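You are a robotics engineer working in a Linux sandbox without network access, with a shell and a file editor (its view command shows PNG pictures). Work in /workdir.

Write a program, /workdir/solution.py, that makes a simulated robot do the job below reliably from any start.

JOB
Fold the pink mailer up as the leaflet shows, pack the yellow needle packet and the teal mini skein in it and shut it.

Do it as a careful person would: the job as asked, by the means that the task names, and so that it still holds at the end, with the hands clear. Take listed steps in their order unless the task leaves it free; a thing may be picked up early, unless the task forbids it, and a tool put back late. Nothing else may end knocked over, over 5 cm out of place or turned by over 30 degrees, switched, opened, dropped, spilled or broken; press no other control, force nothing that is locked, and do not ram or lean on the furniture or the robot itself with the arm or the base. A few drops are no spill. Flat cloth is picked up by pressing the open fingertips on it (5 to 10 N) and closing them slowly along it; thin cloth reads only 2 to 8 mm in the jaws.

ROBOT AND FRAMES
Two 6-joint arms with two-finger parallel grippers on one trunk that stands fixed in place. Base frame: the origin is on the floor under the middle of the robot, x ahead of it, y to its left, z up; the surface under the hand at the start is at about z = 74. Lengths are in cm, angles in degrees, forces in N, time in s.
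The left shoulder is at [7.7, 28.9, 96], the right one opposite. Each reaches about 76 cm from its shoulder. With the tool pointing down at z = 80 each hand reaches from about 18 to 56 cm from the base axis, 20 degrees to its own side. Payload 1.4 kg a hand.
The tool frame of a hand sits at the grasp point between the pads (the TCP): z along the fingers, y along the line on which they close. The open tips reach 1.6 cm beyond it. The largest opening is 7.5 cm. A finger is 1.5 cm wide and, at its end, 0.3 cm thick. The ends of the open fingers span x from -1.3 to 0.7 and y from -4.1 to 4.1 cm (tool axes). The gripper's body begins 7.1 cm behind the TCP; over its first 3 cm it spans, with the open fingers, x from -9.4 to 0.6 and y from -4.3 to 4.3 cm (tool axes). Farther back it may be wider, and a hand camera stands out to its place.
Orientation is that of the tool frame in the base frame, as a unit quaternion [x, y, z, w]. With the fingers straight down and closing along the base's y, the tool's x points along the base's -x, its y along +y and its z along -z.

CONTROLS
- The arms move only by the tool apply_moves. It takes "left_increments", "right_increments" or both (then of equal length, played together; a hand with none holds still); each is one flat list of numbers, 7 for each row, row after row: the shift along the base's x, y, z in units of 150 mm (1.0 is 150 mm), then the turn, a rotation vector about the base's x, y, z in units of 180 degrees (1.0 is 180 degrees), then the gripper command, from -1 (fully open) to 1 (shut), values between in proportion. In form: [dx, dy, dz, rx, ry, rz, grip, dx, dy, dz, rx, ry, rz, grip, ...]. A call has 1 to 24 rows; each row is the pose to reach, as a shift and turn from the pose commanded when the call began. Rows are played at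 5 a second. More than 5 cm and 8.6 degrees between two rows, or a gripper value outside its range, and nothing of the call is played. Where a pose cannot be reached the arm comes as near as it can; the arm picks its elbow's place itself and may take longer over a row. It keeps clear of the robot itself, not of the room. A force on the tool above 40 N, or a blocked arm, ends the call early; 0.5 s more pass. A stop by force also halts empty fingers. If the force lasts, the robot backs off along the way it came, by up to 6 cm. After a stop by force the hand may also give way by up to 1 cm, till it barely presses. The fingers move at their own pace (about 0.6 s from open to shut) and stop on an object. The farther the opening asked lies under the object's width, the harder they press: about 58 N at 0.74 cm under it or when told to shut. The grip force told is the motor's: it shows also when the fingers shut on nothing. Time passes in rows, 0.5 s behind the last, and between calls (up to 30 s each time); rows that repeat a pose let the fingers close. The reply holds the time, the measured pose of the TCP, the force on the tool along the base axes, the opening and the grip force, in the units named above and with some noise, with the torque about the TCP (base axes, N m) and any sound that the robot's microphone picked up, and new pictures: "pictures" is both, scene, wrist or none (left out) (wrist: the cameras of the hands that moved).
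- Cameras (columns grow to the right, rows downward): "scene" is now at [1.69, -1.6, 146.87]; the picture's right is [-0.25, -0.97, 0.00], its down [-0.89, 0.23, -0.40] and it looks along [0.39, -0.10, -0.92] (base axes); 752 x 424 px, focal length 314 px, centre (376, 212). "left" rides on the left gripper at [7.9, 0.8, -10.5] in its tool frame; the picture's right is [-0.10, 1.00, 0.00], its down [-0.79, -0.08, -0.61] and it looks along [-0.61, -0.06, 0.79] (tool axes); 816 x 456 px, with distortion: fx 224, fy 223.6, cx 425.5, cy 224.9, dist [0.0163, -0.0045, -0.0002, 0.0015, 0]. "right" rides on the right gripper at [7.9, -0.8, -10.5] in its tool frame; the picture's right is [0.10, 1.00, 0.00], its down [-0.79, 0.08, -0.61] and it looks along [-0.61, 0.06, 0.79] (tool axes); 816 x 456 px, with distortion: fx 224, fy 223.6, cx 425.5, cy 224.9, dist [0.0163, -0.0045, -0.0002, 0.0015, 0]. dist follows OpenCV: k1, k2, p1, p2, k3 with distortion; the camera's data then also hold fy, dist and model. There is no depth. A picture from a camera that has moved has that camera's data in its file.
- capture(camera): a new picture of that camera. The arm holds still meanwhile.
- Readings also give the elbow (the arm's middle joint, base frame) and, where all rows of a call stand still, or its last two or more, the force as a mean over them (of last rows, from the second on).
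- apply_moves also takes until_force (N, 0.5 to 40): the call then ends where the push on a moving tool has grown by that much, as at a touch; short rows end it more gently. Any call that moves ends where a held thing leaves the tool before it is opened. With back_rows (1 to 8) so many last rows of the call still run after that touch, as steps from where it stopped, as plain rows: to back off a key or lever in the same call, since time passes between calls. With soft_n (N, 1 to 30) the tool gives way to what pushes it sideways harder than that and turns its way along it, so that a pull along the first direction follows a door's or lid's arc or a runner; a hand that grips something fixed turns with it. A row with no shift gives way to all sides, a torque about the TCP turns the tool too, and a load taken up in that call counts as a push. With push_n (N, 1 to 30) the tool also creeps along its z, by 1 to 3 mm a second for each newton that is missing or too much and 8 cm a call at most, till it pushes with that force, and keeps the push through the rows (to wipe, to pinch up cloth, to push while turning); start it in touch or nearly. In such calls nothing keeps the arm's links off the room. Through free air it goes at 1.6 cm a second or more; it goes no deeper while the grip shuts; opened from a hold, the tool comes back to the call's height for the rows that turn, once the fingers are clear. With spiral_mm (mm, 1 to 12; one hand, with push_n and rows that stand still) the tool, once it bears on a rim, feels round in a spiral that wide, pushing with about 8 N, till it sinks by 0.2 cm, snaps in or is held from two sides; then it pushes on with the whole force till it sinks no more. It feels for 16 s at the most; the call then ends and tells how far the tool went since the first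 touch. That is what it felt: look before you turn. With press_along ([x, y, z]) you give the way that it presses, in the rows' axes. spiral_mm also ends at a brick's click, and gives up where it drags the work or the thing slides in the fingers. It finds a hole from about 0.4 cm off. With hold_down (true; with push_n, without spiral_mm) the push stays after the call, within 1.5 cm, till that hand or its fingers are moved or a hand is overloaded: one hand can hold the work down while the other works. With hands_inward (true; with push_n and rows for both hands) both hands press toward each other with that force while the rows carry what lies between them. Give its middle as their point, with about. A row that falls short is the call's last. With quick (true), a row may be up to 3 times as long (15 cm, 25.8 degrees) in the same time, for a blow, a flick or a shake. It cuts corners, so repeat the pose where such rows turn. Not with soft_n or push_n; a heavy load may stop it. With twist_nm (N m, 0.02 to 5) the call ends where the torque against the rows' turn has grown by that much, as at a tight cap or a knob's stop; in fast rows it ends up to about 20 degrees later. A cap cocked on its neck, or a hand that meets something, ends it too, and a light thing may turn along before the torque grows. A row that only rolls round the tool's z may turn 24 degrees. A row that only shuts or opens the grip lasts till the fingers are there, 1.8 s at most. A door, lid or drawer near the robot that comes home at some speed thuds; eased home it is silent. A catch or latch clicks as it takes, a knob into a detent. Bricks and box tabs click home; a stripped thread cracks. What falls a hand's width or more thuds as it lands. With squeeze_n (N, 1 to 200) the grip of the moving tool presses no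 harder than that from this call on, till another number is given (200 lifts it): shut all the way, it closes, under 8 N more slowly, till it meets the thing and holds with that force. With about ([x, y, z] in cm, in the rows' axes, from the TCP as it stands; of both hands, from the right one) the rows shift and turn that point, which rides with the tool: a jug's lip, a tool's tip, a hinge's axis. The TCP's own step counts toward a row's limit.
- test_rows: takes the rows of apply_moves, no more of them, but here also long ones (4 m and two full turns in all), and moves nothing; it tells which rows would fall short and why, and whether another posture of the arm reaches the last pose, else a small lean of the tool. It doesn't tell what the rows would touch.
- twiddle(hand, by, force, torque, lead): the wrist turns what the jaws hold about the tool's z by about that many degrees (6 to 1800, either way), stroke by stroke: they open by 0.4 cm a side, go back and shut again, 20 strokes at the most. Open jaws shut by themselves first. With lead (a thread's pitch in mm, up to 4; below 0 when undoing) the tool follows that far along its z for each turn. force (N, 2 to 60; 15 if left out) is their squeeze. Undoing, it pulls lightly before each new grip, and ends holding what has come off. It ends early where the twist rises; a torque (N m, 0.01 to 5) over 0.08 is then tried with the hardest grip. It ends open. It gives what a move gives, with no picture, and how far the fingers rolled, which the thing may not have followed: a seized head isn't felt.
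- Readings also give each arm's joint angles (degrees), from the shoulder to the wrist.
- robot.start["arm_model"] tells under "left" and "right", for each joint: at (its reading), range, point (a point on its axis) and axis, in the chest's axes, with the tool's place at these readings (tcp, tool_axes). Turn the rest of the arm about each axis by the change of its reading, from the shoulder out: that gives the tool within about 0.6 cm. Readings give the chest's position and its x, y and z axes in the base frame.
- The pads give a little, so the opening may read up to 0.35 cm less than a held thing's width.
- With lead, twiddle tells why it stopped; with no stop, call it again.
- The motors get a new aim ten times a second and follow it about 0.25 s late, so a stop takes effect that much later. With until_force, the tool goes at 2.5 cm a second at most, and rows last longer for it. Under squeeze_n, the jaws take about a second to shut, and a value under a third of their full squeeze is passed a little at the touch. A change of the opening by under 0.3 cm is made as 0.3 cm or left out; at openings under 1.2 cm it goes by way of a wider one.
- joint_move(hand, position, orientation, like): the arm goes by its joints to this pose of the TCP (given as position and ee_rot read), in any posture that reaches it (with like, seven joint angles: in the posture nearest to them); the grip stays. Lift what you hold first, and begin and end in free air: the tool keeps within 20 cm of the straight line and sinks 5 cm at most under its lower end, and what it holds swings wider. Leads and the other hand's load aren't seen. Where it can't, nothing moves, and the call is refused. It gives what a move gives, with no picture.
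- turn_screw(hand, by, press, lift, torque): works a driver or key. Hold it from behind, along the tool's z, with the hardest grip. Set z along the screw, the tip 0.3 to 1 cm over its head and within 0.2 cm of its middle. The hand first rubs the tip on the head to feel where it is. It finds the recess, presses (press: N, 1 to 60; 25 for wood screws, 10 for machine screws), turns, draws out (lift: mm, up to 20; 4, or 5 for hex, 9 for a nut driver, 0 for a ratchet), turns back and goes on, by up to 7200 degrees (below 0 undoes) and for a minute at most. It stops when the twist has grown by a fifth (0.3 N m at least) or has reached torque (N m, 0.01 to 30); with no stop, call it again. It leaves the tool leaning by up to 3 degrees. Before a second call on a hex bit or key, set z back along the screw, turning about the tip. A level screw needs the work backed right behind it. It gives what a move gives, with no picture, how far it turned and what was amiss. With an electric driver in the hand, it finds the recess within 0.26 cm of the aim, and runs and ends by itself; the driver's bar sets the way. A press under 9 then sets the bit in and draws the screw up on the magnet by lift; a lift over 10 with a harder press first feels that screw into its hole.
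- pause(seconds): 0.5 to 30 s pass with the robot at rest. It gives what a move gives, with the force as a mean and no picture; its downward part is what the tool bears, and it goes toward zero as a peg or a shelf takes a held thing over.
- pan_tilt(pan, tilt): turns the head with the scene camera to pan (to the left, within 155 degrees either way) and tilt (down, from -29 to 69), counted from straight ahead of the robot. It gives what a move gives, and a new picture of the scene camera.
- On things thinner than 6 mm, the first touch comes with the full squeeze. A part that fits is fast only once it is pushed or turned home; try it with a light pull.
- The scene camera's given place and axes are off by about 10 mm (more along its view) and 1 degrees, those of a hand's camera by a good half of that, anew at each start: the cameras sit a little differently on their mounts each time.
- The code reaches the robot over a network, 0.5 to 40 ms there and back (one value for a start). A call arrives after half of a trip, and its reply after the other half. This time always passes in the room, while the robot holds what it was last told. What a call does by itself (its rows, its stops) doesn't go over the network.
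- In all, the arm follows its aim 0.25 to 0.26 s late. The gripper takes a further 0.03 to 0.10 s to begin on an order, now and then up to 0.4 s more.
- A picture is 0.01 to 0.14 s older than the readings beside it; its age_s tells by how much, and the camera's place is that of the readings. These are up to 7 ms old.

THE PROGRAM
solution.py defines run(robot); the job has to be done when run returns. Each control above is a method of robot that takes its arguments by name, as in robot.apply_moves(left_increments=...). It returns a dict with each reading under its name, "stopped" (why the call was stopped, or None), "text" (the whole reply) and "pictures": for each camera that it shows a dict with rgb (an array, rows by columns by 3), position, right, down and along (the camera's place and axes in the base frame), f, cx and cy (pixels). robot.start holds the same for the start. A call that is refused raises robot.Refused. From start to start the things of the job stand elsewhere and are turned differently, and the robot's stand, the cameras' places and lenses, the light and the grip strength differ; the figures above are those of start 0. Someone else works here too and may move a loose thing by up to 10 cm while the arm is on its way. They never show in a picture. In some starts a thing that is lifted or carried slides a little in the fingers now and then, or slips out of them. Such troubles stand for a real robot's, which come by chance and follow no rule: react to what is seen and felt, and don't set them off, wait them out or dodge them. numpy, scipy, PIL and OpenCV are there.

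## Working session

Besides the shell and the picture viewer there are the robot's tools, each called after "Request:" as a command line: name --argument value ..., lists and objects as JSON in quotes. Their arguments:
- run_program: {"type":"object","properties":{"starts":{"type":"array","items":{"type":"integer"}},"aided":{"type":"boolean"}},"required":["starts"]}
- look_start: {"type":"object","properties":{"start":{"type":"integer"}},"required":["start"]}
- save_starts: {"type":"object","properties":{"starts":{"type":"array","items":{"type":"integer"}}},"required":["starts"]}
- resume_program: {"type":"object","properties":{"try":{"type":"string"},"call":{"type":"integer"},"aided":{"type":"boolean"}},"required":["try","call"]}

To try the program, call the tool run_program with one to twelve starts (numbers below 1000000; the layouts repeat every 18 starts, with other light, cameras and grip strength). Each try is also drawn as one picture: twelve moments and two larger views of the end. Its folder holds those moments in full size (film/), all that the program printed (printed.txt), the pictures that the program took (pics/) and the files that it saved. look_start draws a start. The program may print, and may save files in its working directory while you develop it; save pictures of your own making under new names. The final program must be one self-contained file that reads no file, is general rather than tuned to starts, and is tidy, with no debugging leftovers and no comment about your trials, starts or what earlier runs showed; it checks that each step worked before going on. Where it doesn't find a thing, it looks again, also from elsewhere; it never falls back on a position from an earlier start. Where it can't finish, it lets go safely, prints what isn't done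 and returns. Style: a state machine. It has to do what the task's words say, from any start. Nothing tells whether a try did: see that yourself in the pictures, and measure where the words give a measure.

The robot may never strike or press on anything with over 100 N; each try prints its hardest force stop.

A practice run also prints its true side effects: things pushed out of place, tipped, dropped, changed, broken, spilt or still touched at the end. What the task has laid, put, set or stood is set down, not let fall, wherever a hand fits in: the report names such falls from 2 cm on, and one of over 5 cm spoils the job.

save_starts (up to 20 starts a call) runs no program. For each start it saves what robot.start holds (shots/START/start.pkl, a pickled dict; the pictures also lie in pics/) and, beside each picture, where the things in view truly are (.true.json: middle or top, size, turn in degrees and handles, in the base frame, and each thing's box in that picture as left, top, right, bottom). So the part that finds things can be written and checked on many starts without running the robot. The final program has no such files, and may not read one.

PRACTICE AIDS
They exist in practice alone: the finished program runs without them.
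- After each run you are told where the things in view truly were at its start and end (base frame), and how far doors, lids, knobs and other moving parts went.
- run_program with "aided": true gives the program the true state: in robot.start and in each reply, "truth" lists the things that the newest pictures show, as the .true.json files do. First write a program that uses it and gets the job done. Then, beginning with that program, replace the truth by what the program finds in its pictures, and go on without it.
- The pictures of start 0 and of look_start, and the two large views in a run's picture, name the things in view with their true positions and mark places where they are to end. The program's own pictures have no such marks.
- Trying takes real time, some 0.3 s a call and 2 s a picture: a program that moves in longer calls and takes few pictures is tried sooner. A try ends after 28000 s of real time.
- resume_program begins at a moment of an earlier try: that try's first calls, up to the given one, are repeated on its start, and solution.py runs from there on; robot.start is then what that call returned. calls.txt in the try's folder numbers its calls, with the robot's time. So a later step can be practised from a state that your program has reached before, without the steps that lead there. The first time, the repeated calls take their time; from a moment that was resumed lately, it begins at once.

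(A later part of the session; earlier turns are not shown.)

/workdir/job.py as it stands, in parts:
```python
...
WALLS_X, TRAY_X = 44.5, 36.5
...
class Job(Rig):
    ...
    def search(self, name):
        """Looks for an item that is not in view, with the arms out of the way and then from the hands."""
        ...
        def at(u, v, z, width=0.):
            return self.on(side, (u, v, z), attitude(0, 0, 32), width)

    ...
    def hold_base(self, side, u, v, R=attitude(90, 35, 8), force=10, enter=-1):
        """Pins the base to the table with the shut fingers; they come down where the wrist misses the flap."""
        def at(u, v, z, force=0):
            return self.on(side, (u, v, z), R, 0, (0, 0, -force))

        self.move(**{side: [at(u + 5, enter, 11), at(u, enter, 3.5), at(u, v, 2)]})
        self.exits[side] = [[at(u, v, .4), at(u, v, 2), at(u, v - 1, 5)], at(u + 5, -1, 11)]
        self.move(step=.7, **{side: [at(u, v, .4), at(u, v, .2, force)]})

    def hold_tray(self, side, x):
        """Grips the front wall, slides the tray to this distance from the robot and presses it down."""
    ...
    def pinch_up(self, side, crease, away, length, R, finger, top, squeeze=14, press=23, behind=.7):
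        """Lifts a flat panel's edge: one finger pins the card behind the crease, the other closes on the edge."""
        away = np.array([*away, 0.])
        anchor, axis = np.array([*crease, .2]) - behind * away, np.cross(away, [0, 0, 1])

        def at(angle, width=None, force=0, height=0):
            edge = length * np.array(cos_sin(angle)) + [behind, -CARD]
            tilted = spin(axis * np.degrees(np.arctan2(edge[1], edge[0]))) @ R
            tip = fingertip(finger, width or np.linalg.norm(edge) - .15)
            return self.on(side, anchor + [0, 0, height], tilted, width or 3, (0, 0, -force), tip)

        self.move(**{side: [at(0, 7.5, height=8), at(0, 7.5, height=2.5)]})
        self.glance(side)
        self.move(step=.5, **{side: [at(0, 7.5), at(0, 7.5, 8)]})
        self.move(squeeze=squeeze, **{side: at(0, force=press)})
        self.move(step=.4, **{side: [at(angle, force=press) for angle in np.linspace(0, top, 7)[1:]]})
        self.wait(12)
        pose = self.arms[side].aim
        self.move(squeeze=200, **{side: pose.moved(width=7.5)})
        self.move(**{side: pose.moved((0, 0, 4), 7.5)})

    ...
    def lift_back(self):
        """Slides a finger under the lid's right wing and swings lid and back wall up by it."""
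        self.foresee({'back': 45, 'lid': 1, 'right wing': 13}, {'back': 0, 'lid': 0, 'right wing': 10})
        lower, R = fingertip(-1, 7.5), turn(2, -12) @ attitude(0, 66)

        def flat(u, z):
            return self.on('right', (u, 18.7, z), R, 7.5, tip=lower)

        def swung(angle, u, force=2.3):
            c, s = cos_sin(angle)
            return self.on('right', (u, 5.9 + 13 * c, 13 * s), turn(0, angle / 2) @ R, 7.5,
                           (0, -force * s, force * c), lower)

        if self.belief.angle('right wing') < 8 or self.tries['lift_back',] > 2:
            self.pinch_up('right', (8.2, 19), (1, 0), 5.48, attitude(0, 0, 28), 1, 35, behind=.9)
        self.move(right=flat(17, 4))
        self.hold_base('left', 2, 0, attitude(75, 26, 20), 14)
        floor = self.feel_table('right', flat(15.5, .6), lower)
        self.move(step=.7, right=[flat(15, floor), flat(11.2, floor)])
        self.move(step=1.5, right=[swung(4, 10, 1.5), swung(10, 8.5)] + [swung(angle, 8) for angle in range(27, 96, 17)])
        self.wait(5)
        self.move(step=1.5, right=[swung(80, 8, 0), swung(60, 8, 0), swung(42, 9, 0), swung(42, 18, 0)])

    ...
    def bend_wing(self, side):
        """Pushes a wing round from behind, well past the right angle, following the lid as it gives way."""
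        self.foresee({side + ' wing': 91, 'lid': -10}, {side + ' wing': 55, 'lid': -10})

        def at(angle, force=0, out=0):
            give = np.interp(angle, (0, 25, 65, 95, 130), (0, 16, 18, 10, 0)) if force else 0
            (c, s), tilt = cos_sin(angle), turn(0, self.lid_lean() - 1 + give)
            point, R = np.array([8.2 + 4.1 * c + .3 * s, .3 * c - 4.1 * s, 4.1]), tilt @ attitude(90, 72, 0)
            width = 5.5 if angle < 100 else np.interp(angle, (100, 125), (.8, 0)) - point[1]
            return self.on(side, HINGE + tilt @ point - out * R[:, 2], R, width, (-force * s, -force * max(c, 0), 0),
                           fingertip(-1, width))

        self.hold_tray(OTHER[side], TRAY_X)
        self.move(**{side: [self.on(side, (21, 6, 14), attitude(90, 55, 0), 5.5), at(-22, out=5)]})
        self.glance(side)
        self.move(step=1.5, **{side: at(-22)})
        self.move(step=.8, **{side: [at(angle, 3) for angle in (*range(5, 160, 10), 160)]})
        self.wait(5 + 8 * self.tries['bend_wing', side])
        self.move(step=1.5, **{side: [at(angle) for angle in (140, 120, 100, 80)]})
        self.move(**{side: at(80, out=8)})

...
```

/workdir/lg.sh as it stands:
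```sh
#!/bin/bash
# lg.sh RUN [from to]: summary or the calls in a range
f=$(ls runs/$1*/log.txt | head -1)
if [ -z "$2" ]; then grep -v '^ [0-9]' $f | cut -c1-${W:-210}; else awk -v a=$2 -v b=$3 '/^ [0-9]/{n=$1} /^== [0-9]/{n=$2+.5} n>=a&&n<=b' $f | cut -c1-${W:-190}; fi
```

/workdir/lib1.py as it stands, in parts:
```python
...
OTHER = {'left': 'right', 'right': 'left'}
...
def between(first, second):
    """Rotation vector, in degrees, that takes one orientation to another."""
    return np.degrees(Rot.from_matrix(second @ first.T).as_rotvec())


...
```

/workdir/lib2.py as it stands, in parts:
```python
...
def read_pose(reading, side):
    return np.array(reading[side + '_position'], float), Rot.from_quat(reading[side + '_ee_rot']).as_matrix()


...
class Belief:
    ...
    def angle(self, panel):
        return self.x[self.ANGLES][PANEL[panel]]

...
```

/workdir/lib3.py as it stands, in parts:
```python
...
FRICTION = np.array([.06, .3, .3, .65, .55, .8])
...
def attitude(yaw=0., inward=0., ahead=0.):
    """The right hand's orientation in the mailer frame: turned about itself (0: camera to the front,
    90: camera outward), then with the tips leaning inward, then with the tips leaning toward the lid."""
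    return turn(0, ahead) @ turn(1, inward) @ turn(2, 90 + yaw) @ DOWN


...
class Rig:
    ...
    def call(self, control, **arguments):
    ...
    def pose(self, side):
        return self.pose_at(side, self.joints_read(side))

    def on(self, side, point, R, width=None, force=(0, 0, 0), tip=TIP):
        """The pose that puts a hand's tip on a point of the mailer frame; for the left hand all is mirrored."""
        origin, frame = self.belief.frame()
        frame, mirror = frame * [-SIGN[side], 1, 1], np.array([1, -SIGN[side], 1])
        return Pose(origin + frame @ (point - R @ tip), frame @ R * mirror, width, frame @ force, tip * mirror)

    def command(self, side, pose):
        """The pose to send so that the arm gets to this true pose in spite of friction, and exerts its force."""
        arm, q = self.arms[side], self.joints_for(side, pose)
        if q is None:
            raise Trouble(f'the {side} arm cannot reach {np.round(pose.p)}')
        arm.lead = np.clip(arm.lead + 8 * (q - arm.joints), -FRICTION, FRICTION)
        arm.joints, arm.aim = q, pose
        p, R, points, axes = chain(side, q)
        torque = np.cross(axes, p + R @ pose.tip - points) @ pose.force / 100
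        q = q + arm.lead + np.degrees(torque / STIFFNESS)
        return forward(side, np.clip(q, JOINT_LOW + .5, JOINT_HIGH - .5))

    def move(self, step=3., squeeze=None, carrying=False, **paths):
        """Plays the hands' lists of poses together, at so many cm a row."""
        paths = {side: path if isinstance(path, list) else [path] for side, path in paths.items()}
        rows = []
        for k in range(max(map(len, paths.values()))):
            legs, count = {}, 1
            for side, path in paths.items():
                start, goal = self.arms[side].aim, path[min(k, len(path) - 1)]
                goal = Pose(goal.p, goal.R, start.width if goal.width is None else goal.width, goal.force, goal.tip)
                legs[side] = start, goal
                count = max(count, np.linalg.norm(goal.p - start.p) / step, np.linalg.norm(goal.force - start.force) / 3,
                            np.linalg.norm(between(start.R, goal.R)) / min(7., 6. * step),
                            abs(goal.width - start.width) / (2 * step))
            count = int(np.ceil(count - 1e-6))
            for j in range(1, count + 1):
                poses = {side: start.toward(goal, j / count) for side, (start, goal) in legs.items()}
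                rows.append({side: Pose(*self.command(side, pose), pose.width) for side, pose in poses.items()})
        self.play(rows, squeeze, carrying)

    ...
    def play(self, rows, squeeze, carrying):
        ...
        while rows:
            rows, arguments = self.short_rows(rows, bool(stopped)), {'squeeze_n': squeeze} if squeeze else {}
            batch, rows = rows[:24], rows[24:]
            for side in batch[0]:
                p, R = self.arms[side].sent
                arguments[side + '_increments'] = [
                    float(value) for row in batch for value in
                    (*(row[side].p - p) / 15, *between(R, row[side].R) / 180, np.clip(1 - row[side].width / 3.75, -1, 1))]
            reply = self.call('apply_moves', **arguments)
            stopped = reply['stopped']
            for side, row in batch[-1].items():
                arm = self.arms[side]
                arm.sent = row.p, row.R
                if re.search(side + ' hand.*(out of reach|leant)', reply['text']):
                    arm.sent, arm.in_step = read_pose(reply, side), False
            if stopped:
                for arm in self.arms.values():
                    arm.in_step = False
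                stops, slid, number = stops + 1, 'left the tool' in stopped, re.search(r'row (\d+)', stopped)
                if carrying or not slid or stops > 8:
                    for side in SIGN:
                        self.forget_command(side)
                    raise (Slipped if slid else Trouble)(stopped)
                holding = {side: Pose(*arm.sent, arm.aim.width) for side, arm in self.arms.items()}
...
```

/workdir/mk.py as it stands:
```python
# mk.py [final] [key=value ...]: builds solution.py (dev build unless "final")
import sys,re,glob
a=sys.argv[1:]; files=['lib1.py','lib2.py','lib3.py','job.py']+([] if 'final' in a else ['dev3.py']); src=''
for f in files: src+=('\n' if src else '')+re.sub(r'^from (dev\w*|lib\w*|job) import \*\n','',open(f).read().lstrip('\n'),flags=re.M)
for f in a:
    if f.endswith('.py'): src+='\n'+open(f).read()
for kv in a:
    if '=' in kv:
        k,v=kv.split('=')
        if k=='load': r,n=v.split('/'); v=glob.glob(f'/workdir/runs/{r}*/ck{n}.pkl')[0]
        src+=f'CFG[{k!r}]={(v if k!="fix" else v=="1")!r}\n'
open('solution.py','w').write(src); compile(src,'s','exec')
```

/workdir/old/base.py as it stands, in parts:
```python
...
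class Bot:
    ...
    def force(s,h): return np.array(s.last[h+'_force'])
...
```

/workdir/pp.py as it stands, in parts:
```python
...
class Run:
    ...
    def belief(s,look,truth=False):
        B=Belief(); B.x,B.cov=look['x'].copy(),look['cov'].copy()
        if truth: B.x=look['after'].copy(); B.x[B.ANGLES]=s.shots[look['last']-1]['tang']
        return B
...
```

```bash
cd /workdir && W=150 ./lg.sh 070 241 270
```

```text
== 241 roll_side right [ 44.8   0.3 -89. ] front=84 back=92 flap=-1 RFE=86 RBE=85 RW=15 LFE=85 LBE=85 t=462
 242 pinch_up:8 R[16. -2.6 2.6] e[0.2 -0.6 -0.1] f[0 0 1] w7.5 [44.8 0.3 -89. ] front=84 back=92 flap=-1 RFE=86 RBE=85 RW=15 LFE=85 LBE=85 
 glance err[ 0.1 -0.3 0.6] 
 245 pinch_up:10 R[15.9 -2.2 1.1] e[0.1 -0.2 -0.1] f[0 1 1] w7.5 
 246 pinch_up:10 R[15.9 -2.2 0.9] e[0.1 -0.2 -0.1] f[0 0 0] w7.5 
 247 pinch_up:10 R[15.9 -2.2 0.7] e[0.1 -0.2 -0.1] f[0 -1 1] w7.5 
 248 pinch_up:10 R[15.9 -2.2 0.6] e[0.1 -0.2 -0. ] f[-1 -2 7] w7.5 
 249 pinch_up:10 R[15.9 -2.2 0.5] e[0.1 -0.2 0.1] f[-1 -4 10] w7.5 
 250 pinch_up:10 R[16. -2.2 0.4] e[0.1 -0.2 0.2] f[-1 -6 17] w7.5 
 251 pinch_up:11 R[16. -2.2 0.4] e[0.2 -0.2 0.2] f[0 -8 21] w7.5 
 252 pinch_up:11 R[16. -2.2 0.3] e[0.2 -0.2 0.1] f[-1 -9 25] w7.5 
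 253 pinch_up:11 R[16.1 -2.3 0.2] e[0.2 -0.3 0. ] f[-1 -8 27] w7.5 
 254 pinch_up:11 R[16.1 -2.4 0.2] e[0.3 -0.4 -0. ] f[-3 -7 28] w7.5 
 255 pinch_up:11 R[16.2 -2.5 -0. ] e[0.4 -0.5 -0.2] f[-1 -6 28] w7.5 
 256 pinch_up:11 R[16.2 -2.6 -0.2] e[0.4 -0.6 -0.4] f[-1 -6 28] w7.5 
 257 pinch_up:11 R[16.2 -2.8 -0.3] e[0.4 -0.8 -0.5] f[0 -5 28] w7.5 
 258 pinch_up:12 R[16.3 -2.8 -0.2] e[0.5 -0.8 -0.4] f[3 -5 28] w6.7 [44.8 0.1 -88. ] 
 259 pinch_up:13 R[16.1 -2.3 0.2] e[0.2 -0.3 0. ] f[0 -5 27] w6.5 RFE=88 RT=6 RI=31 
== end 259 [ 44.8   0.1 -88. ] base=0 front=84 back=92 lid=-1 flap=-1 RFE=88 RBE=85 RO=-0 RT=6 RI=31 RW=15 LFE=85 LBE=85 LO=0 LT=0 LI=0 LW=0 t=480 cpu
```

```bash
cd /workdir && python3 - <<'E'
s=open('lib3.py').read()
s=s.replace("""        arm.lead = np.clip(arm.lead + 8 * (q - arm.joints), -FRICTION, FRICTION)
""","""        if pose.force[2] > -8:
            arm.lead = np.clip(arm.lead + 8 * (q - arm.joints), -FRICTION, FRICTION)
""")
s=s.replace("""                count = max(count, np.linalg.norm(goal.p - start.p) / step, np.linalg.norm(goal.force - start.force) / 3,
                            np.linalg.norm(between(start.R, goal.R)) / min(7., 6. * step),
                            abs(goal.width - start.width) / (2 * step))
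""","""                count = max(count, np.linalg.norm(goal.p - start.p) / step, abs(goal.width - start.width) / (2 * step),
                            np.linalg.norm(goal.force - start.force) / min(3., 6. * step),
                            np.linalg.norm(between(start.R, goal.R)) / min(7., 6. * step))
""")
s=s.replace("""            reply = self.call('apply_moves', **arguments)
            stopped = reply['stopped']
            for side, row in batch[-1].items():
                arm = self.arms[side]
                arm.sent = row.p, row.R
                if re.search(side + ' hand.*(out of reach|leant)', reply['text']):
                    arm.sent, arm.in_step = read_pose(reply, side), False
""","""            reply = self.call('apply_moves', **arguments)
            stopped = reply['stopped'] or ''.join(re.findall('.*out of reach.*', reply['text']))
            for side, row in batch[-1].items():
                self.arms[side].sent = row.p, row.R
""")
open('lib3.py','w').write(s)
s=open('job.py').read()
s=s.replace("""        self.move(step=.5, **{side: [at(0, 7.5), at(0, 7.5, 8)]})
        self.move(squeeze=squeeze, **{side: at(0, force=press)})
""","""        self.move(step=.5, **{side: at(0, 7.5, height=.6)})
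        self.move(step=.15, **{side: at(0, 7.5, press - 4)})
        self.move(step=.5, squeeze=squeeze, **{side: at(0, force=press - 4)})
""")
s=s.replace("""        self.move(step=.7, **{side: [at(u, v, .4), at(u, v, .2, force)]})
""","""        self.move(step=.17, **{side: [at(u, v, .9), at(u, v, .2, force)]})
""")
s=s.replace("attitude(75, 26, 20), 14)","attitude(75, 26, 20), 12)")
open('job.py','w').write(s)
E
python3 mk.py fix=0 tries=1 load=069_start2/430 split=3 live=1
```

```text
(no output)
```

Request:
resume_program --try "069_start2" --call 430 --aided true

```text
start 2: the program ran to its end; ended at 838 s after 37 calls; force stops 1, the hardest at 40 N; side effects: none; picture: runs/071_start2/film.png
truly, at the start (base frame, cm): pink mailer middle [41.0, -11.4, 74.1], turned 11.0 degrees; yellow needle packet middle [42.4, -32.3, 74.8], turned 80.0 degrees; pink mailer inside top [40.9, -11.0, 74.3], turned 11.0 degrees; teal mini skein middle [51.5, 20.5, 75.7], turned -47.0 degrees; pink mailer left front ear middle [31.3, -22.4, 74.1], turned to -0.0 degrees (shut 90.0, open 0.0); pink mailer left outer wall middle [28.7, -13.8, 74.1], turned to -0.0 degrees (shut 90.0, open 0.0); pink mailer front wall middle [42.7, -20.3, 74.1], turned to 0.0 degrees (shut 90.0, open 0.0); pink mailer left wall top middle [25.3, -14.5, 74.1], turned to 0.0 degrees (shut 90.0, open 0.0); pink mailer left inner wall middle [21.9, -15.1, 74.1], turned to 0.0 degrees (shut 90.0, open 0.0); pink mailer left back ear middle [27.8, -4.9, 74.1], turned to 0.0 degrees (shut 90.0, open 0.0); pink mailer back wall middle [39.2, -2.5, 74.1], turned to -0.0 degrees (shut 90.0, open 0.0); pink mailer right front ear middle [54.1, -17.9, 74.1], turned to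 -0.0 degrees (shut 90.0, open 0.0); pink mailer right outer wall middle [53.2, -9.0, 74.1], turned to -0.0 degrees (shut 90.0, open 0.0); pink mailer tuck flap middle [35.9, 14.6, 74.1], turned to -0.0 degrees (shut 90.0, open 0.0); pink mailer left lid wing middle [27.1, 4.2, 74.1], turned to 0.0 degrees (shut 90.0, open 0.0); pink mailer right wall top middle [56.6, -8.3, 74.1], turned to 0.0 degrees (shut 90.0, open 0.0)
truly, at the end (base frame, cm): pink mailer middle [36.8, 0.2, 74.1], turned -89.0 degrees; yellow needle packet middle [37.1, -37.8, 74.8], turned -1.0 degrees; pink mailer inside top [37.2, 0.2, 74.3], turned -89.0 degrees; teal mini skein middle [37.3, 37.5, 75.7], turned 0.0 degrees; pink mailer right wall top middle [36.9, -8.8, 80.5], turned to 89.9 degrees (shut 90.0, open 0.0); pink mailer left wall top middle [36.7, 9.2, 80.5], turned to 90.2 degrees (shut 90.0, open 0.0); pink mailer right lid wing middle [43.2, -10.1, 86.3], turned to 19.3 degrees (shut 90.0, open 0.0); pink mailer left lid wing middle [43.8, 10.8, 86.2], turned to 0.1 degrees (shut 90.0, open 0.0); pink mailer right outer wall middle [36.9, -9.1, 77.3], turned to 89.6 degrees (shut 90.0, open 0.0); pink mailer left outer wall middle [36.7, 9.6, 77.3], turned to 89.6 degrees (shut 90.0, open 0.0); pink mailer right inner wall middle [36.9, -8.4, 77.4], turned to 89.4 degrees (shut 90.0, open 0.0); pink mailer left inner wall middle [36.7, 8.9, 77.3], turned to 89.1 degrees (shut 90.0, open 0.0); pink mailer tuck flap middle [42.8, 0.3, 93.5], turned to 61.6 degrees (shut 90.0, open 0.0); pink mailer front wall middle [30.9, 0.2, 77.3], turned to 89.9 degrees (shut 90.0, open 0.0); pink mailer lid middle [43.9, 0.3, 86.1], turned to -10.2 degrees (shut 90.0, open 0.0);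 pink mailer back wall middle [42.7, 0.3, 77.3], turned to 89.2 degrees (shut 90.0, open 0.0)
truly, parts that move: pink mailer left front ear turns from 90 (shut) to 0 (open) degrees: -0 at the start, -10.7 to 140.4 on the way, 89.5 at the end; pink mailer left outer wall turns from 90 (shut) to 0 (open) degrees: -0 at the start, -0.3 to 90 on the way, 89.6 at the end; pink mailer front wall turns from 90 (shut) to 0 (open) degrees: 0 at the start, 0 to 140 on the way, 89.9 at the end; pink mailer left wall top turns from 90 (shut) to 0 (open) degrees: 0 at the start, -1.2 to 98.2 on the way, 90.2 at the end; pink mailer left inner wall turns from 90 (shut) to 0 (open) degrees: 0 at the start, 0 to 111.4 on the way, 89.1 at the end; pink mailer left back ear turns from 90 (shut) to 0 (open) degrees: 0 at the start, -1.1 to 142.3 on the way, 89.5 at the end; pink mailer back wall turns from 90 (shut) to 0 (open) degrees: -0 at the start, -0.1 to 140.5 on the way, 89.2 at the end; pink mailer right front ear turns from 90 (shut) to 0 (open) degrees: -0 at the start, -10.7 to 143.9 on the way, 89.5 at the end
```

```bash
cd /workdir && W=150 ./lg.sh 071 430 470 | grep -v -e withdraw -e hold_tray; W=170 ./lg.sh 069_start1 324 370 | grep -v -e withdraw -e hold_tray
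```

```text
== 430 bend_wing right [ 36.7   0.2 -90. ] front=90 back=91 lid=-8 flap=62 RW=16 t=783
 glance err[-0. 0.1 -0.1] 
 438 bend_wing:13 R[21.8 -0.4 12.9] e[5.1 -8.8 1.1] f[0 -1 0] w7.2 r15.6 a25 s5.5
 439 bend_wing:13 R[21.7 3. 13.1] e[5. -5.4 1.3] f[-1 -1 0] w6.5 r14.1 a13 s6.1
 440 bend_wing:13 R[21.3 6.1 13.6] e[4.7 -2.3 1.7] f[-1 -2 0] w5.9 r13.1 a2 s7.1
 441 bend_wing:13 R[21.1 9. 13.9] e[4.5 0.6 2.1] f[0 -1 0] w5.6 r13.1 a-10 s7.8
 442 bend_wing:13 R[16.7 8.3 11.7] e[0.1 -0.1 -0.1] f[0 0 0] w5.6 r8.7 a-12 s5.5
 glance err[-0. 0.1 -0.8] 
 446 bend_wing:15 R[11.9 7.9 10.1] e[0. -0.3 -0.2] f[0 2 -1] w5.6 r4.0 a-22 s3.8
 447 bend_wing:16 R[12.4 3.5 10.4] e[8. -1.2 -0.3] f[0 2 1] w5.6 [36.7 0.1 -91. ] RW=18 r4.1 a11 s3.7
 448 bend_wing:16 R[12. 1.7 10. ] e[7.6 -3.1 -0.7] f[2 2 -1] w5.6 [36.6 0.1 -91. ] t1 lid=-4 RW=35 r4.2 a31 s3.6
 449 bend_wing:16 R[11.2 0.1 9.8] e[6.7 -4.6 -1. ] f[2 1 -1] w5.6 [36.5 0. -91. ] t1 RW=56 r4.5 a53 s3.5
 450 bend_wing:16 R[9.1 -0.9 10.1] e[4.7 -5.6 -0.7] f[0 0 -1] w5.6 [36.5 0.1 -91. ] t1 lid=-8 RW=33 r4.9 a82 s3.3
 451 bend_wing:16 R[7.8 -0.5 10.5] e[3.3 -5.2 -0.2] f[1 -2 0] w5.6 r4.6 a98 s3.6
 452 bend_wing:16 R[6.7 0.5 11. ] e[2.3 -4.2 0.3] f[-1 -2 0] w4.4 lid=-10 RW=27 r4.8 a110 s3.8
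 453 bend_wing:16 R[5.9 1.8 11.1] e[1.4 -3. 0.4] f[0 -1 0] w3.5 RW=17 r4.6 a123 s3.9
 454 bend_wing:16 R[5.1 3.1 11.1] e[0.6 -1.7 0.4] f[3 -1 1] w2.8 [36.8 0.3 -90. ] lid=-13 r4.5 a132 s3.9
 455 bend_wing:16 R[4.7 4.5 10.7] e[0.3 -0.3 0. ] f[7 -1 5] w2.0 [36.9 0.5 -88. ] back=88 lid=-15 RW=11 r4.3 a135 s3.5
 456 bend_wing:16 R[4.6 5.1 10.6] e[0.2 0.3 -0.1] f[6 -3 3] w1.7 RW=8 r4.1 a139 s3.5
 457 bend_wing:17 r4.0 a139 s3.5
 458 bend_wing:18 R[9.1 2.8 11.1] e[-0.1 0.3 0. ] f[-1 0 -1] w5.5 lid=-10 RW=19 r4.9 a75 s3.8
 459 bend_wing:19 R[16.7 3.4 13.2] e[-0.1 0.6 -0.3] f[-1 -1 0] w5.5 r10.1 a29 s5.9
 review err[ 0. 0.1 -0.2] 
== end 467 [ 36.8   0.2 -89. ] base=0 front=90 back=89 lid=-10 flap=62 RFE=90 RBE=90 RO=90 RT=90 RI=89 RW=19 LFE=90 LBE=90 LO=90 LT=90 LI=89 LW=0 t=83
== 324 bend_wing right [ 36.8   0.4 -90. ] front=90 back=91 lid=-8 flap=63 RW=17 t=662
 glance err[-0.3 -0.2 0.4] 
 331 bend_wing:13 R[16.9 8.5 11.5] e[0.3 0. -0.2] f[-1 -2 0] w5.5 r9.0 a-13 s5.4
 glance err[-0.3 -0.1 0.5] 
 334 bend_wing:15 R[11.9 8. 10.2] e[0. -0.3 -0.1] f[1 2 -1] w5.5 r4.1 a-20 s4.0
 335 bend_wing:16 R[5.1 2.8 11.2] e[0.6 -2. 0.5] f[1 -3 1] w2.8 [36.5 0.3 -91. ] lid=-10 RW=136 r4.5 a133 s4.2
 336 bend_wing:16 R[4.4 4.5 10.9] e[-0.1 -0.3 0.2] f[0 -2 2] w1.7 back=89 RW=151 r4.6 a146 s4.1
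 337 bend_wing:17 r4.6 a147 s4.0
 338 bend_wing:18 R[9.2 2.8 11. ] e[0. 0.2 -0.1] f[0 0 -1] w5.5 lid=-7 RW=91 r4.1 a74 s4.0
 339 bend_wing:19 R[16.9 3.4 13.3] e[0.1 0.4 -0.2] f[0 -1 0] w5.5 r9.4 a21 s6.5
 review err[-0.2 -0.1 0.7] RW=94/91
== 347 bend_wing left [ 36.6   0.2 -91. ] front=90 back=89 lid=-7 flap=63 RW=91 t=710
 glance err[-0.2 -0.1 0.8] 
 354 bend_wing:13 L[-16.9 8.6 11.5] e[-0.3 -0. -0.3] f[1 -1 0] w5.4 r8.7 a-13 s5.3
 glance err[-0.2 -0.1 -0. ] 
 357 bend_wing:15 L[-12. 8.2 10.1] e[-0.2 -0.1 -0.1] f[0 2 0] w5.4 r4.1 a-22 s3.9
 358 bend_wing:16 L[-5.1 3. 11.2] e[-0.6 -1.9 0.5] f[0 -3 0] w2.8 LW=142 r4.5 a137 s4.3
 359 bend_wing:16 L[-4.4 4.5 11. ] e[0.1 -0.3 0.2] f[-1 -2 2] w1.7 back=88 lid=-8 LW=156 r4.5 a149 s4.2
 360 bend_wing:17 r4.6 a149 s4.2
 361 bend_wing:18 L[-9.2 3. 11. ] e[0. 0.4 -0.1] f[1 -1 0] w5.5 lid=-3 LW=94 r3.5 a75 s4.4
 362 bend_wing:19 L[-16.9 3.6 13.3] e[-0.1 0.6 -0.3] f[1 -2 1] w5.5 r9.1 a19 s6.7
 BAD review err[-0.2 -0.2 0.7] LW=103/94
```

```bash
cd /workdir && for d in runs/05[5-9]* runs/06[0-4]*; do [ -f $d/log.txt ] && { n=$(grep -c 'bend_wing:' $d/log.txt); [ $n -gt 0 ] && echo "$d $n $(grep -o 'give = .*' $d/solution.py | cut -c1-90)"; }; done; for r in 061 062; do grep 'bend_wing:1[5-9]' runs/$r*/log.txt | sed -E 's/ e\[[^]]*\]//' | cut -c1-120 | head -32; echo; done
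```

```text
runs/059_start6 15 
runs/060_start6 19 
runs/062_start6 20 give = np.interp(angle, (0, 25, 65, 95, 130), (0, 16, 18, 10, 0)) if force else 0
runs/063_start6 7 give = np.interp(angle, (0, 25, 65, 95, 130), (0, 16, 18, 10, 0)) if force else 0
runs/064_start0 21 give = np.interp(angle, (0, 25, 65, 95, 130), (0, 16, 18, 10, 0)) if force else 0

 378 bend_wing:15 L[-11.9 8.1 9.9] f[-1 1 -1] w5.5 r3.8 a-23 s3.8
 379 bend_wing:16 L[-12.4 4.2 10.7] f[0 2 -1] w5.5 [35.7 0.1 -90. ] t1 back=90 lid=-9 LW=6 r4.0 a1 s3.8
 380 bend_wing:16 L[-12.2 2.4 10.5] f[-1 3 -1] w5.5 [35.6 0.2 -89. ] t1 LW=14 r3.9 a21 s3.8
 381 bend_wing:16 L[-11.4 0.7 10.2] f[-3 2 0] w5.5 [35.6 0.2 -89. ] t1 LW=43 r4.2 a48 s3.4
 382 bend_wing:16 L[-9.4 -0.3 10.6] f[-2 1 -1] w5.5 [35.6 0.2 -89. ] t1 lid=-2 LW=82 r3.8 a77 s4.1
 383 bend_wing:16 L[-8. -0. 11.1] f[0 -2 1] w5.5 lid=-5 LW=103 r3.9 a98 s4.2
 384 bend_wing:16 L[-6.9 1.1 11.4] f[-1 -2 1] w4.4 lid=-7 LW=120 r3.9 a116 s4.4
 385 bend_wing:16 L[-5.9 2.2 11.5] f[-1 -1 0] w3.5 lid=-9 LW=134 r4.0 a132 s4.5
 386 bend_wing:16 L[-5.2 3.3 11.5] f[-2 -3 1] w2.8 lid=-10 LW=145 r4.2 a145 s4.5
 387 bend_wing:16 L[-4.5 4.6 11.1] f[-3 -2 1] w2.0 [35.8 0. -90. ] back=88 lid=-12 LW=153 r4.4 a149 s4.2
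 388 bend_wing:16 L[-4.4 5. 11. ] f[-3 -3 2] w1.7 [35.8 0. -91. ] r4.4 a151 s4.2
 389 bend_wing:17 r4.5 a150 s4.1
 390 bend_wing:18 L[-9.3 3.5 11.4] f[-1 -1 -1] w5.5 lid=-7 LW=93 r3.4 a73 s4.5
 391 bend_wing:19 L[-16.9 3.9 13.7] f[1 -1 1] w5.5 r9.2 a21 s6.8
grep: runs/061*/log.txt: No such file or directory
```

```bash
cd /workdir && for r in 059 060; do grep 'bend_wing:' runs/$r*/log.txt | sed -E 's/ e\[[^]]*\]//' | cut -c1-120 | tail -14; grep -A12 'def bend_wing' runs/$r*/solution.py | grep -e 'point' -e tilt -e width;  echo; done; grep 'bend_wing:1[5-9]' runs/064_start0/log.txt | sed -E 's/ e\[[^]]*\]//' | cut -c1-120
```

```text
 348 bend_wing:14 R[12.1 8.1 10.2] f[1 1 -1] w5.7 
 349 bend_wing:15 R[4.5 4. 11.3] f[0 -1 2] w1.9 back=89 lid=-15 RW=143 
 350 bend_wing:15 R[4.3 4.4 11.1] f[1 -2 1] w1.6 RW=147 
 351 bend_wing:16 RW=148 
 352 bend_wing:17 R[9.1 2.9 11.4] f[0 0 -1] w5.5 lid=-12 RW=89 
 353 bend_wing:18 R[16.9 3.5 13.6] f[-1 -2 -1] w5.5 
 368 bend_wing:12 L[-16.9 9.1 11.5] f[0 -2 0] w5.4 
 371 bend_wing:14 L[-11.9 8.3 10. ] f[-1 1 -1] w5.4 
 372 bend_wing:15 L[-4.8 5.8 11.9] f[-13 -3 15] w2.1 [35.7 -0.6 -93. ] front=91 lid=6 LW=20 
 373 bend_wing:15 L[-4.8 7. 12.4] f[-5 -2 2] w1.6 [35.7 -0.7 -94. ] lid=-2 LW=14 stopped in row 1 (left hand): the held 
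 374 bend_wing:15 L[-4.6 6.6 12.2] f[-16 2 17] w1.6 R[3.1 -6.2 2.9] e[0.6 -0.5 -0.3] f[8 -4 25] w0.2 
 375 bend_wing:16 
 376 bend_wing:17 L[-9. 3.9 11.6] f[1 0 1] w5.5 [35. 0.2 -88. ] lid=10 LW=21 
 377 bend_wing:18 L[-16.6 4.3 13.7] f[0 -2 0] w5.5 back=91 lid=2 
            (c, s), tilt = cos_sin(angle), turn(0, self.lid_lean() - 1)
            point, R = np.array([8.2 + 4.1 * c + .3 * s, .3 * c - 4.1 * s, 4.3]), tilt @ attitude(90, 72, 0)
            width = 5.5 if angle < 100 else np.interp(angle, (100, 125), (.8, 0)) - point[1]
            return self.on(side, HINGE + tilt @ point - out * R[:, 2], R, width, (-force * s, -force * max(c, 0), 0),
                           fingertip(-1, width))

 373 bend_wing:12 L[-16.7 9. 11.4] f[0 -2 0] w5.5 r8.7 a-14 s5.6
 376 bend_wing:14 L[-11.9 8.2 10. ] f[-1 2 -1] w5.5 r3.8 a-23 s4.0
 377 bend_wing:15 L[-12.3 4.4 11. ] f[0 3 -1] w5.5 LW=6 r3.9 a8 s4.0
 378 bend_wing:15 L[-11.8 2.7 11.5] f[-2 3 -2] w5.5 [35.7 0.1 -89. ] t1 LW=20 r3.8 a31 s4.2
 379 bend_wing:15 L[-10.3 1.7 11.9] f[-3 3 0] w5.5 [35.7 0.1 -89. ] t1 LW=44 r3.6 a61 s4.4
 380 bend_wing:15 L[-8.3 2.2 12.1] f[-3 5 0] w5.5 [35.7 0.1 -89. ] t1 lid=15 LW=22 r0.2 a153 s5.5
 381 bend_wing:15 L[-7.4 3.2 11.8] f[-9 1 4] w4.4 [35.6 -0.3 -91. ] LW=21 r0.5 a180 s5.3
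 382 bend_wing:15 L[-6.1 3.8 11.6] f[-1 0 2] w3.6 lid=13 r1.9 a-176 s5.1
 383 bend_wing:15 L[-5.4 4.5 11.7] f[-8 -1 6] w2.9 lid=8 r2.6 a-178 s5.1
 384 bend_wing:15 L[-4.8 5.7 11.9] f[-13 -1 15] w2.0 [35.6 -0.6 -93. ] lid=5 LW=20 r2.6 a-173 s5.4
 385 bend_wing:15 L[-4.8 6.1 12. ] f[-18 -2 19] w1.9 lid=3 r2.6 a-172 s5.5
 386 bend_wing:16 r2.6 a-172 s5.5
 387 bend_wing:17 L[-9.2 3.9 11.8] f[1 1 0] w5.5 [35. 0.1 -88. ] lid=8 LW=20 r0.6 a9 s5.4
 388 bend_wing:18 L[-16.8 4.3 13.9] f[0 -2 0] w5.5 back=91 r8.2 a-9 s7.4
            (c, s), tilt = cos_sin(angle), turn(0, self.lid_lean() - 1)
            point, R = np.array([8.2 + 4.1 * c + .3 * s, .3 * c - 4.1 * s, 4.3]), tilt @ attitude(90, 72, 0)
            width = 5.5 if angle < 100 else np.interp(angle, (100, 125), (.8, 0)) - point[1]
            return self.on(side, HINGE + tilt @ point - out * R[:, 2], R, width, (-force * s, -force * max(c, 0), 0),
                           fingertip(-1, width))

 359 bend_wing:15 R[12. 8. 10.] f[0 2 -1] w5.5 r4.2 a-26 s3.9
 360 bend_wing:16 R[5. 3.1 11.2] f[1 -3 1] w2.8 lid=-14 RW=136 r4.3 a139 s4.2
 361 bend_wing:16 R[4.3 4.4 10.8] f[0 -2 2] w1.6 back=89 lid=-12 RW=150 r4.5 a151 s3.9
 362 bend_wing:17 r4.5 a152 s3.9
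 363 bend_wing:18 R[9.3 2.8 11.2] f[-1 0 -1] w5.5 lid=-11 RW=90 r3.9 a74 s4.1
 364 bend_wing:19 R[16.9 3.2 13.6] f[0 -1 0] w5.5 r9.4 a24 s6.5
 382 bend_wing:15 L[-12.1 8.4 9.8] f[-1 2 0] w5.5 r4.5 a-31 s3.9
 383 bend_wing:16 L[-5. 3.3 11.4] f[-1 1 1] w2.8 lid=-7 LW=144 r3.9 a145 s4.6
 384 bend_wing:16 L[-4.3 5. 11.1] f[0 -2 1] w1.7 back=88 lid=-11 LW=155 r4.2 a157 s4.4
 385 bend_wing:17 r4.2 a158 s4.4
 386 bend_wing:18 L[-9.3 3.3 11.3] f[1 -1 2] w5.5 lid=-5 LW=93 r2.8 a66 s4.6
 387 bend_wing:19 L[-16.9 4.2 13.7] f[0 -1 0] w5.5 r8.9 a12 s7.0
 421 bend_wing:15 L[-11.9 7.8 10.1] f[-1 2 -1] w5.6 r4.4 a-27 s3.8
 422 bend_wing:16 L[-4.8 2.3 11.5] f[1 -4 2] w2.8 lid=-11 LW=121 r4.8 a131 s4.4
 423 bend_wing:16 L[-4. 3.9 11.3] f[0 -4 1] w1.6 back=87 lid=-13 LW=136 r5.1 a141 s4.1
 424 bend_wing:17 lid=-11 LW=143 r4.6 a146 s4.0
 425 bend_wing:18 L[-9.1 3. 11.2] f[1 -2 0] w5.5 back=89 lid=-5 LW=93 r3.3 a70 s4.4
 426 bend_wing:19 L[-16.9 3.6 13.4] f[0 -1 0] w5.5 r9.3 a17 s6.7
```

```bash
cd /workdir && python3 - <<'E'
s=open('job.py').read()
s=s.replace("""            give = np.interp(angle, (0, 25, 65, 95, 130), (0, 16, 18, 10, 0)) if force else 0
""","""            give = np.interp(angle, (0, 25, 65, 95, 130), (0, .9, 1, .55, 0)) * most if force else 0
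""")
s=s.replace("""            point, R = np.array([8.2 + 4.1 * c + .3 * s, .3 * c - 4.1 * s, 4.1]), tilt @ attitude(90, 72, 0)
""","""            point, R = np.array([8.2 + 4.1 * c + .3 * s, .3 * c - 4.1 * s, 4.4]), tilt @ attitude(90, 72, 0)
""")
s=s.replace("""        self.hold_tray(OTHER[side], TRAY_X)
        self.move(**{side: [self.on(side, (21, 6, 14)""","""        most = np.interp(self.belief.angle(side + ' wing'), (3, 12, 45), (14, 6, 1))
        self.hold_tray(OTHER[side], TRAY_X)
        self.move(**{side: [self.on(side, (21, 6, 14)""")
open('job.py','w').write(s)
E
python3 mk.py fix=0 tries=1 load=069_start2/430 split=4 live=1 until=pack
```

```text
(no output)
```

Request:
resume_program --try "069_start2" --call 430 --aided true

```text
start 2: the program ran to its end; ended at 889 s after 66 calls; force stops 0; side effects: none; picture: runs/072_start2/film.png
truly, at the start (base frame, cm): pink mailer middle [41.0, -11.4, 74.1], turned 11.0 degrees; yellow needle packet middle [42.4, -32.3, 74.8], turned 80.0 degrees; pink mailer inside top [40.9, -11.0, 74.3], turned 11.0 degrees; teal mini skein middle [51.5, 20.5, 75.7], turned -47.0 degrees; pink mailer left front ear middle [31.3, -22.4, 74.1], turned to -0.0 degrees (shut 90.0, open 0.0); pink mailer left outer wall middle [28.7, -13.8, 74.1], turned to -0.0 degrees (shut 90.0, open 0.0); pink mailer front wall middle [42.7, -20.3, 74.1], turned to 0.0 degrees (shut 90.0, open 0.0); pink mailer left wall top middle [25.3, -14.5, 74.1], turned to 0.0 degrees (shut 90.0, open 0.0); pink mailer left inner wall middle [21.9, -15.1, 74.1], turned to 0.0 degrees (shut 90.0, open 0.0); pink mailer left back ear middle [27.8, -4.9, 74.1], turned to 0.0 degrees (shut 90.0, open 0.0); pink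 mailer back wall middle [39.2, -2.5, 74.1], turned to -0.0 degrees (shut 90.0, open 0.0); pink mailer right front ear middle [54.1, -17.9, 74.1], turned to -0.0 degrees (shut 90.0, open 0.0); pink mailer right outer wall middle [53.2, -9.0, 74.1], turned to -0.0 degrees (shut 90.0, open 0.0); pink mailer tuck flap middle [35.9, 14.6, 74.1], turned to -0.0 degrees (shut 90.0, open 0.0); pink mailer left lid wing middle [27.1, 4.2, 74.1], turned to 0.0 degrees (shut 90.0, open 0.0); pink mailer right wall top middle [56.6, -8.3, 74.1], turned to 0.0 degrees (shut 90.0, open 0.0)
truly, at the end (base frame, cm): pink mailer middle [36.4, 0.3, 74.1], turned -90.0 degrees; yellow needle packet middle [37.1, -37.8, 74.8], turned -1.0 degrees; pink mailer inside top [36.8, 0.3, 74.3], turned -90.0 degrees; teal mini skein middle [37.3, 37.5, 75.7], turned 0.0 degrees; pink mailer left wall top middle [36.4, 9.3, 80.5], turned to 90.2 degrees (shut 90.0, open 0.0); pink mailer right wall top middle [36.3, -8.7, 80.5], turned to 89.9 degrees (shut 90.0, open 0.0); pink mailer left lid wing middle [40.8, 8.4, 86.5], turned to 91.8 degrees (shut 90.0, open 0.0); pink mailer right lid wing middle [40.7, -7.9, 86.5], turned to 89.9 degrees (shut 90.0, open 0.0); pink mailer left outer wall middle [36.4, 9.6, 77.3], turned to 89.6 degrees (shut 90.0, open 0.0); pink mailer right outer wall middle [36.3, -9.1, 77.3], turned to 89.6 degrees (shut 90.0, open 0.0); pink mailer left inner wall middle [36.4, 8.9, 77.3], turned to 89.2 degrees (shut 90.0, open 0.0); pink mailer right inner wall middle [36.3, -8.3, 77.4], turned to 89.5 degrees (shut 90.0, open 0.0); pink mailer tuck flap middle [41.5, 0.3, 93.5], turned to 61.2 degrees (shut 90.0, open 0.0); pink mailer front wall middle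 [30.5, 0.3, 77.3], turned to 90.0 degrees (shut 90.0, open 0.0); pink mailer lid middle [43.1, 0.2, 86.1], turned to -6.5 degrees (shut 90.0, open 0.0); pink mailer back wall middle [42.3, 0.3, 77.3], turned to 89.2 degrees (shut 90.0, open 0.0)
truly, parts that move: pink mailer left front ear turns from 90 (shut) to 0 (open) degrees: -0 at the start, -0 to 89.5 on the way, 89.5 at the end; pink mailer left outer wall turns from 90 (shut) to 0 (open) degrees: -0 at the start, -0 to 89.6 on the way, 89.6 at the end; pink mailer front wall turns from 90 (shut) to 0 (open) degrees: 0 at the start, 0 to 91.2 on the way, 90 at the end; pink mailer left wall top turns from 90 (shut) to 0 (open) degrees: 0 at the start, 0 to 90.3 on the way, 90.2 at the end; pink mailer left inner wall turns from 90 (shut) to 0 (open) degrees: 0 at the start, 0 to 89.2 on the way, 89.2 at the end; pink mailer left back ear turns from 90 (shut) to 0 (open) degrees: 0 at the start, 0 to 89.5 on the way, 89.5 at the end; pink mailer back wall turns from 90 (shut) to 0 (open) degrees: -0 at the start, -0 to 91.2 on the way, 89.2 at the end; pink mailer right front ear turns from 90 (shut) to 0 (open) degrees: -0 at the start, -0 to 89.5 on the way, 89.5 at the end
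```

```bash
cd /workdir && grep -e 'bend_wing:1[7-9]' -e '==' -e review runs/072*/log.txt | sed -E 's/ e\[[^]]*\]//' | cut -c1-120
```

```text
== 430 bend_wing right [ 36.7   0.2 -90. ] front=90 back=91 lid=-8 flap=62 RW=16 t=783
 446 bend_wing:17 R[12.2 3.3 10.8] f[0 2 -1] w5.5 RW=20 r4.0 a14 s4.0
 447 bend_wing:17 R[11.7 1.6 10.9] f[3 1 -2] w5.5 [36.6 0.1 -91. ] t1 lid=-5 RW=39 r4.2 a37 s4.1
 448 bend_wing:17 R[9.4 -0. 11.2] f[2 1 -1] w5.5 [36.5 0. -92. ] t1 RW=79 r4.0 a77 s4.3
 449 bend_wing:17 R[7.1 0.6 11.5] f[1 -2 1] w4.7 [36.6 0.1 -91. ] front=90 lid=-9 RW=109 r4.5 a106 s4.3
 450 bend_wing:17 R[5.9 1.7 11.5] f[1 -2 2] w3.5 lid=-11 RW=123 r4.7 a122 s4.3
 451 bend_wing:17 R[4.7 3.4 11.4] f[1 -2 1] w2.5 lid=-13 RW=139 r4.7 a141 s4.3
 452 bend_wing:17 R[4.3 4.5 11. ] f[0 -3 2] w1.7 back=89 RW=150 r4.8 a148 s4.1
 453 bend_wing:18 r4.8 a149 s4.1
 454 bend_wing:19 R[9.1 2.7 11.5] f[-1 1 -1] w5.5 lid=-10 RW=90 r4.2 a79 s4.3
 review err[0.1 0.1 0.2] 
== 463 bend_wing left [ 36.6   0.1 -91. ] front=90 back=89 lid=-10 flap=62 RW=90 t=836
 479 bend_wing:17 L[-12.2 3.5 10.9] f[0 3 0] w5.5 [36.3 0.2 -90. ] t1 back=91 LW=9 r3.9 a12 s4.1
 480 bend_wing:17 L[-11.7 1.5 10.8] f[-3 3 0] w5.6 [36.2 0.3 -90. ] t1 LW=25 r4.2 a39 s3.9
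 481 bend_wing:17 L[-9.4 0.2 11.1] f[-3 1 -1] w5.5 [36.1 0.3 -90. ] t1 lid=-0 LW=76 r3.4 a74 s4.7
 482 bend_wing:17 L[-7.2 0.8 11.5] f[-1 -2 1] w4.7 front=90 lid=-6 LW=111 r3.9 a109 s4.6
 483 bend_wing:17 L[-5.9 2.2 11.8] f[-2 -2 2] w3.5 lid=-8 LW=130 r4.0 a129 s4.8
 484 bend_wing:17 L[-4.8 3.6 11.6] f[-1 -3 1] w2.6 back=89 lid=-9 LW=147 r4.5 a144 s4.6
 485 bend_wing:17 L[-4.4 4.9 11.3] f[-2 -3 2] w1.6 lid=-12 LW=153 r4.6 a150 s4.4
 486 bend_wing:18 [36.3 0.2 -91. ] r4.5 a150 s4.4
 487 bend_wing:19 L[-9.2 3.4 11.6] f[0 -2 1] w5.5 lid=-7 LW=92 r3.4 a74 s4.8
 review err[ 0. -0. -0.2] 
== end 496 [ 36.4   0.3 -90. ] base=0 front=90 back=89 lid=-6 flap=61 RFE=90 RBE=90 RO=90 RT=90 RI=90 RW=90 LFE=90 LBE=9
```

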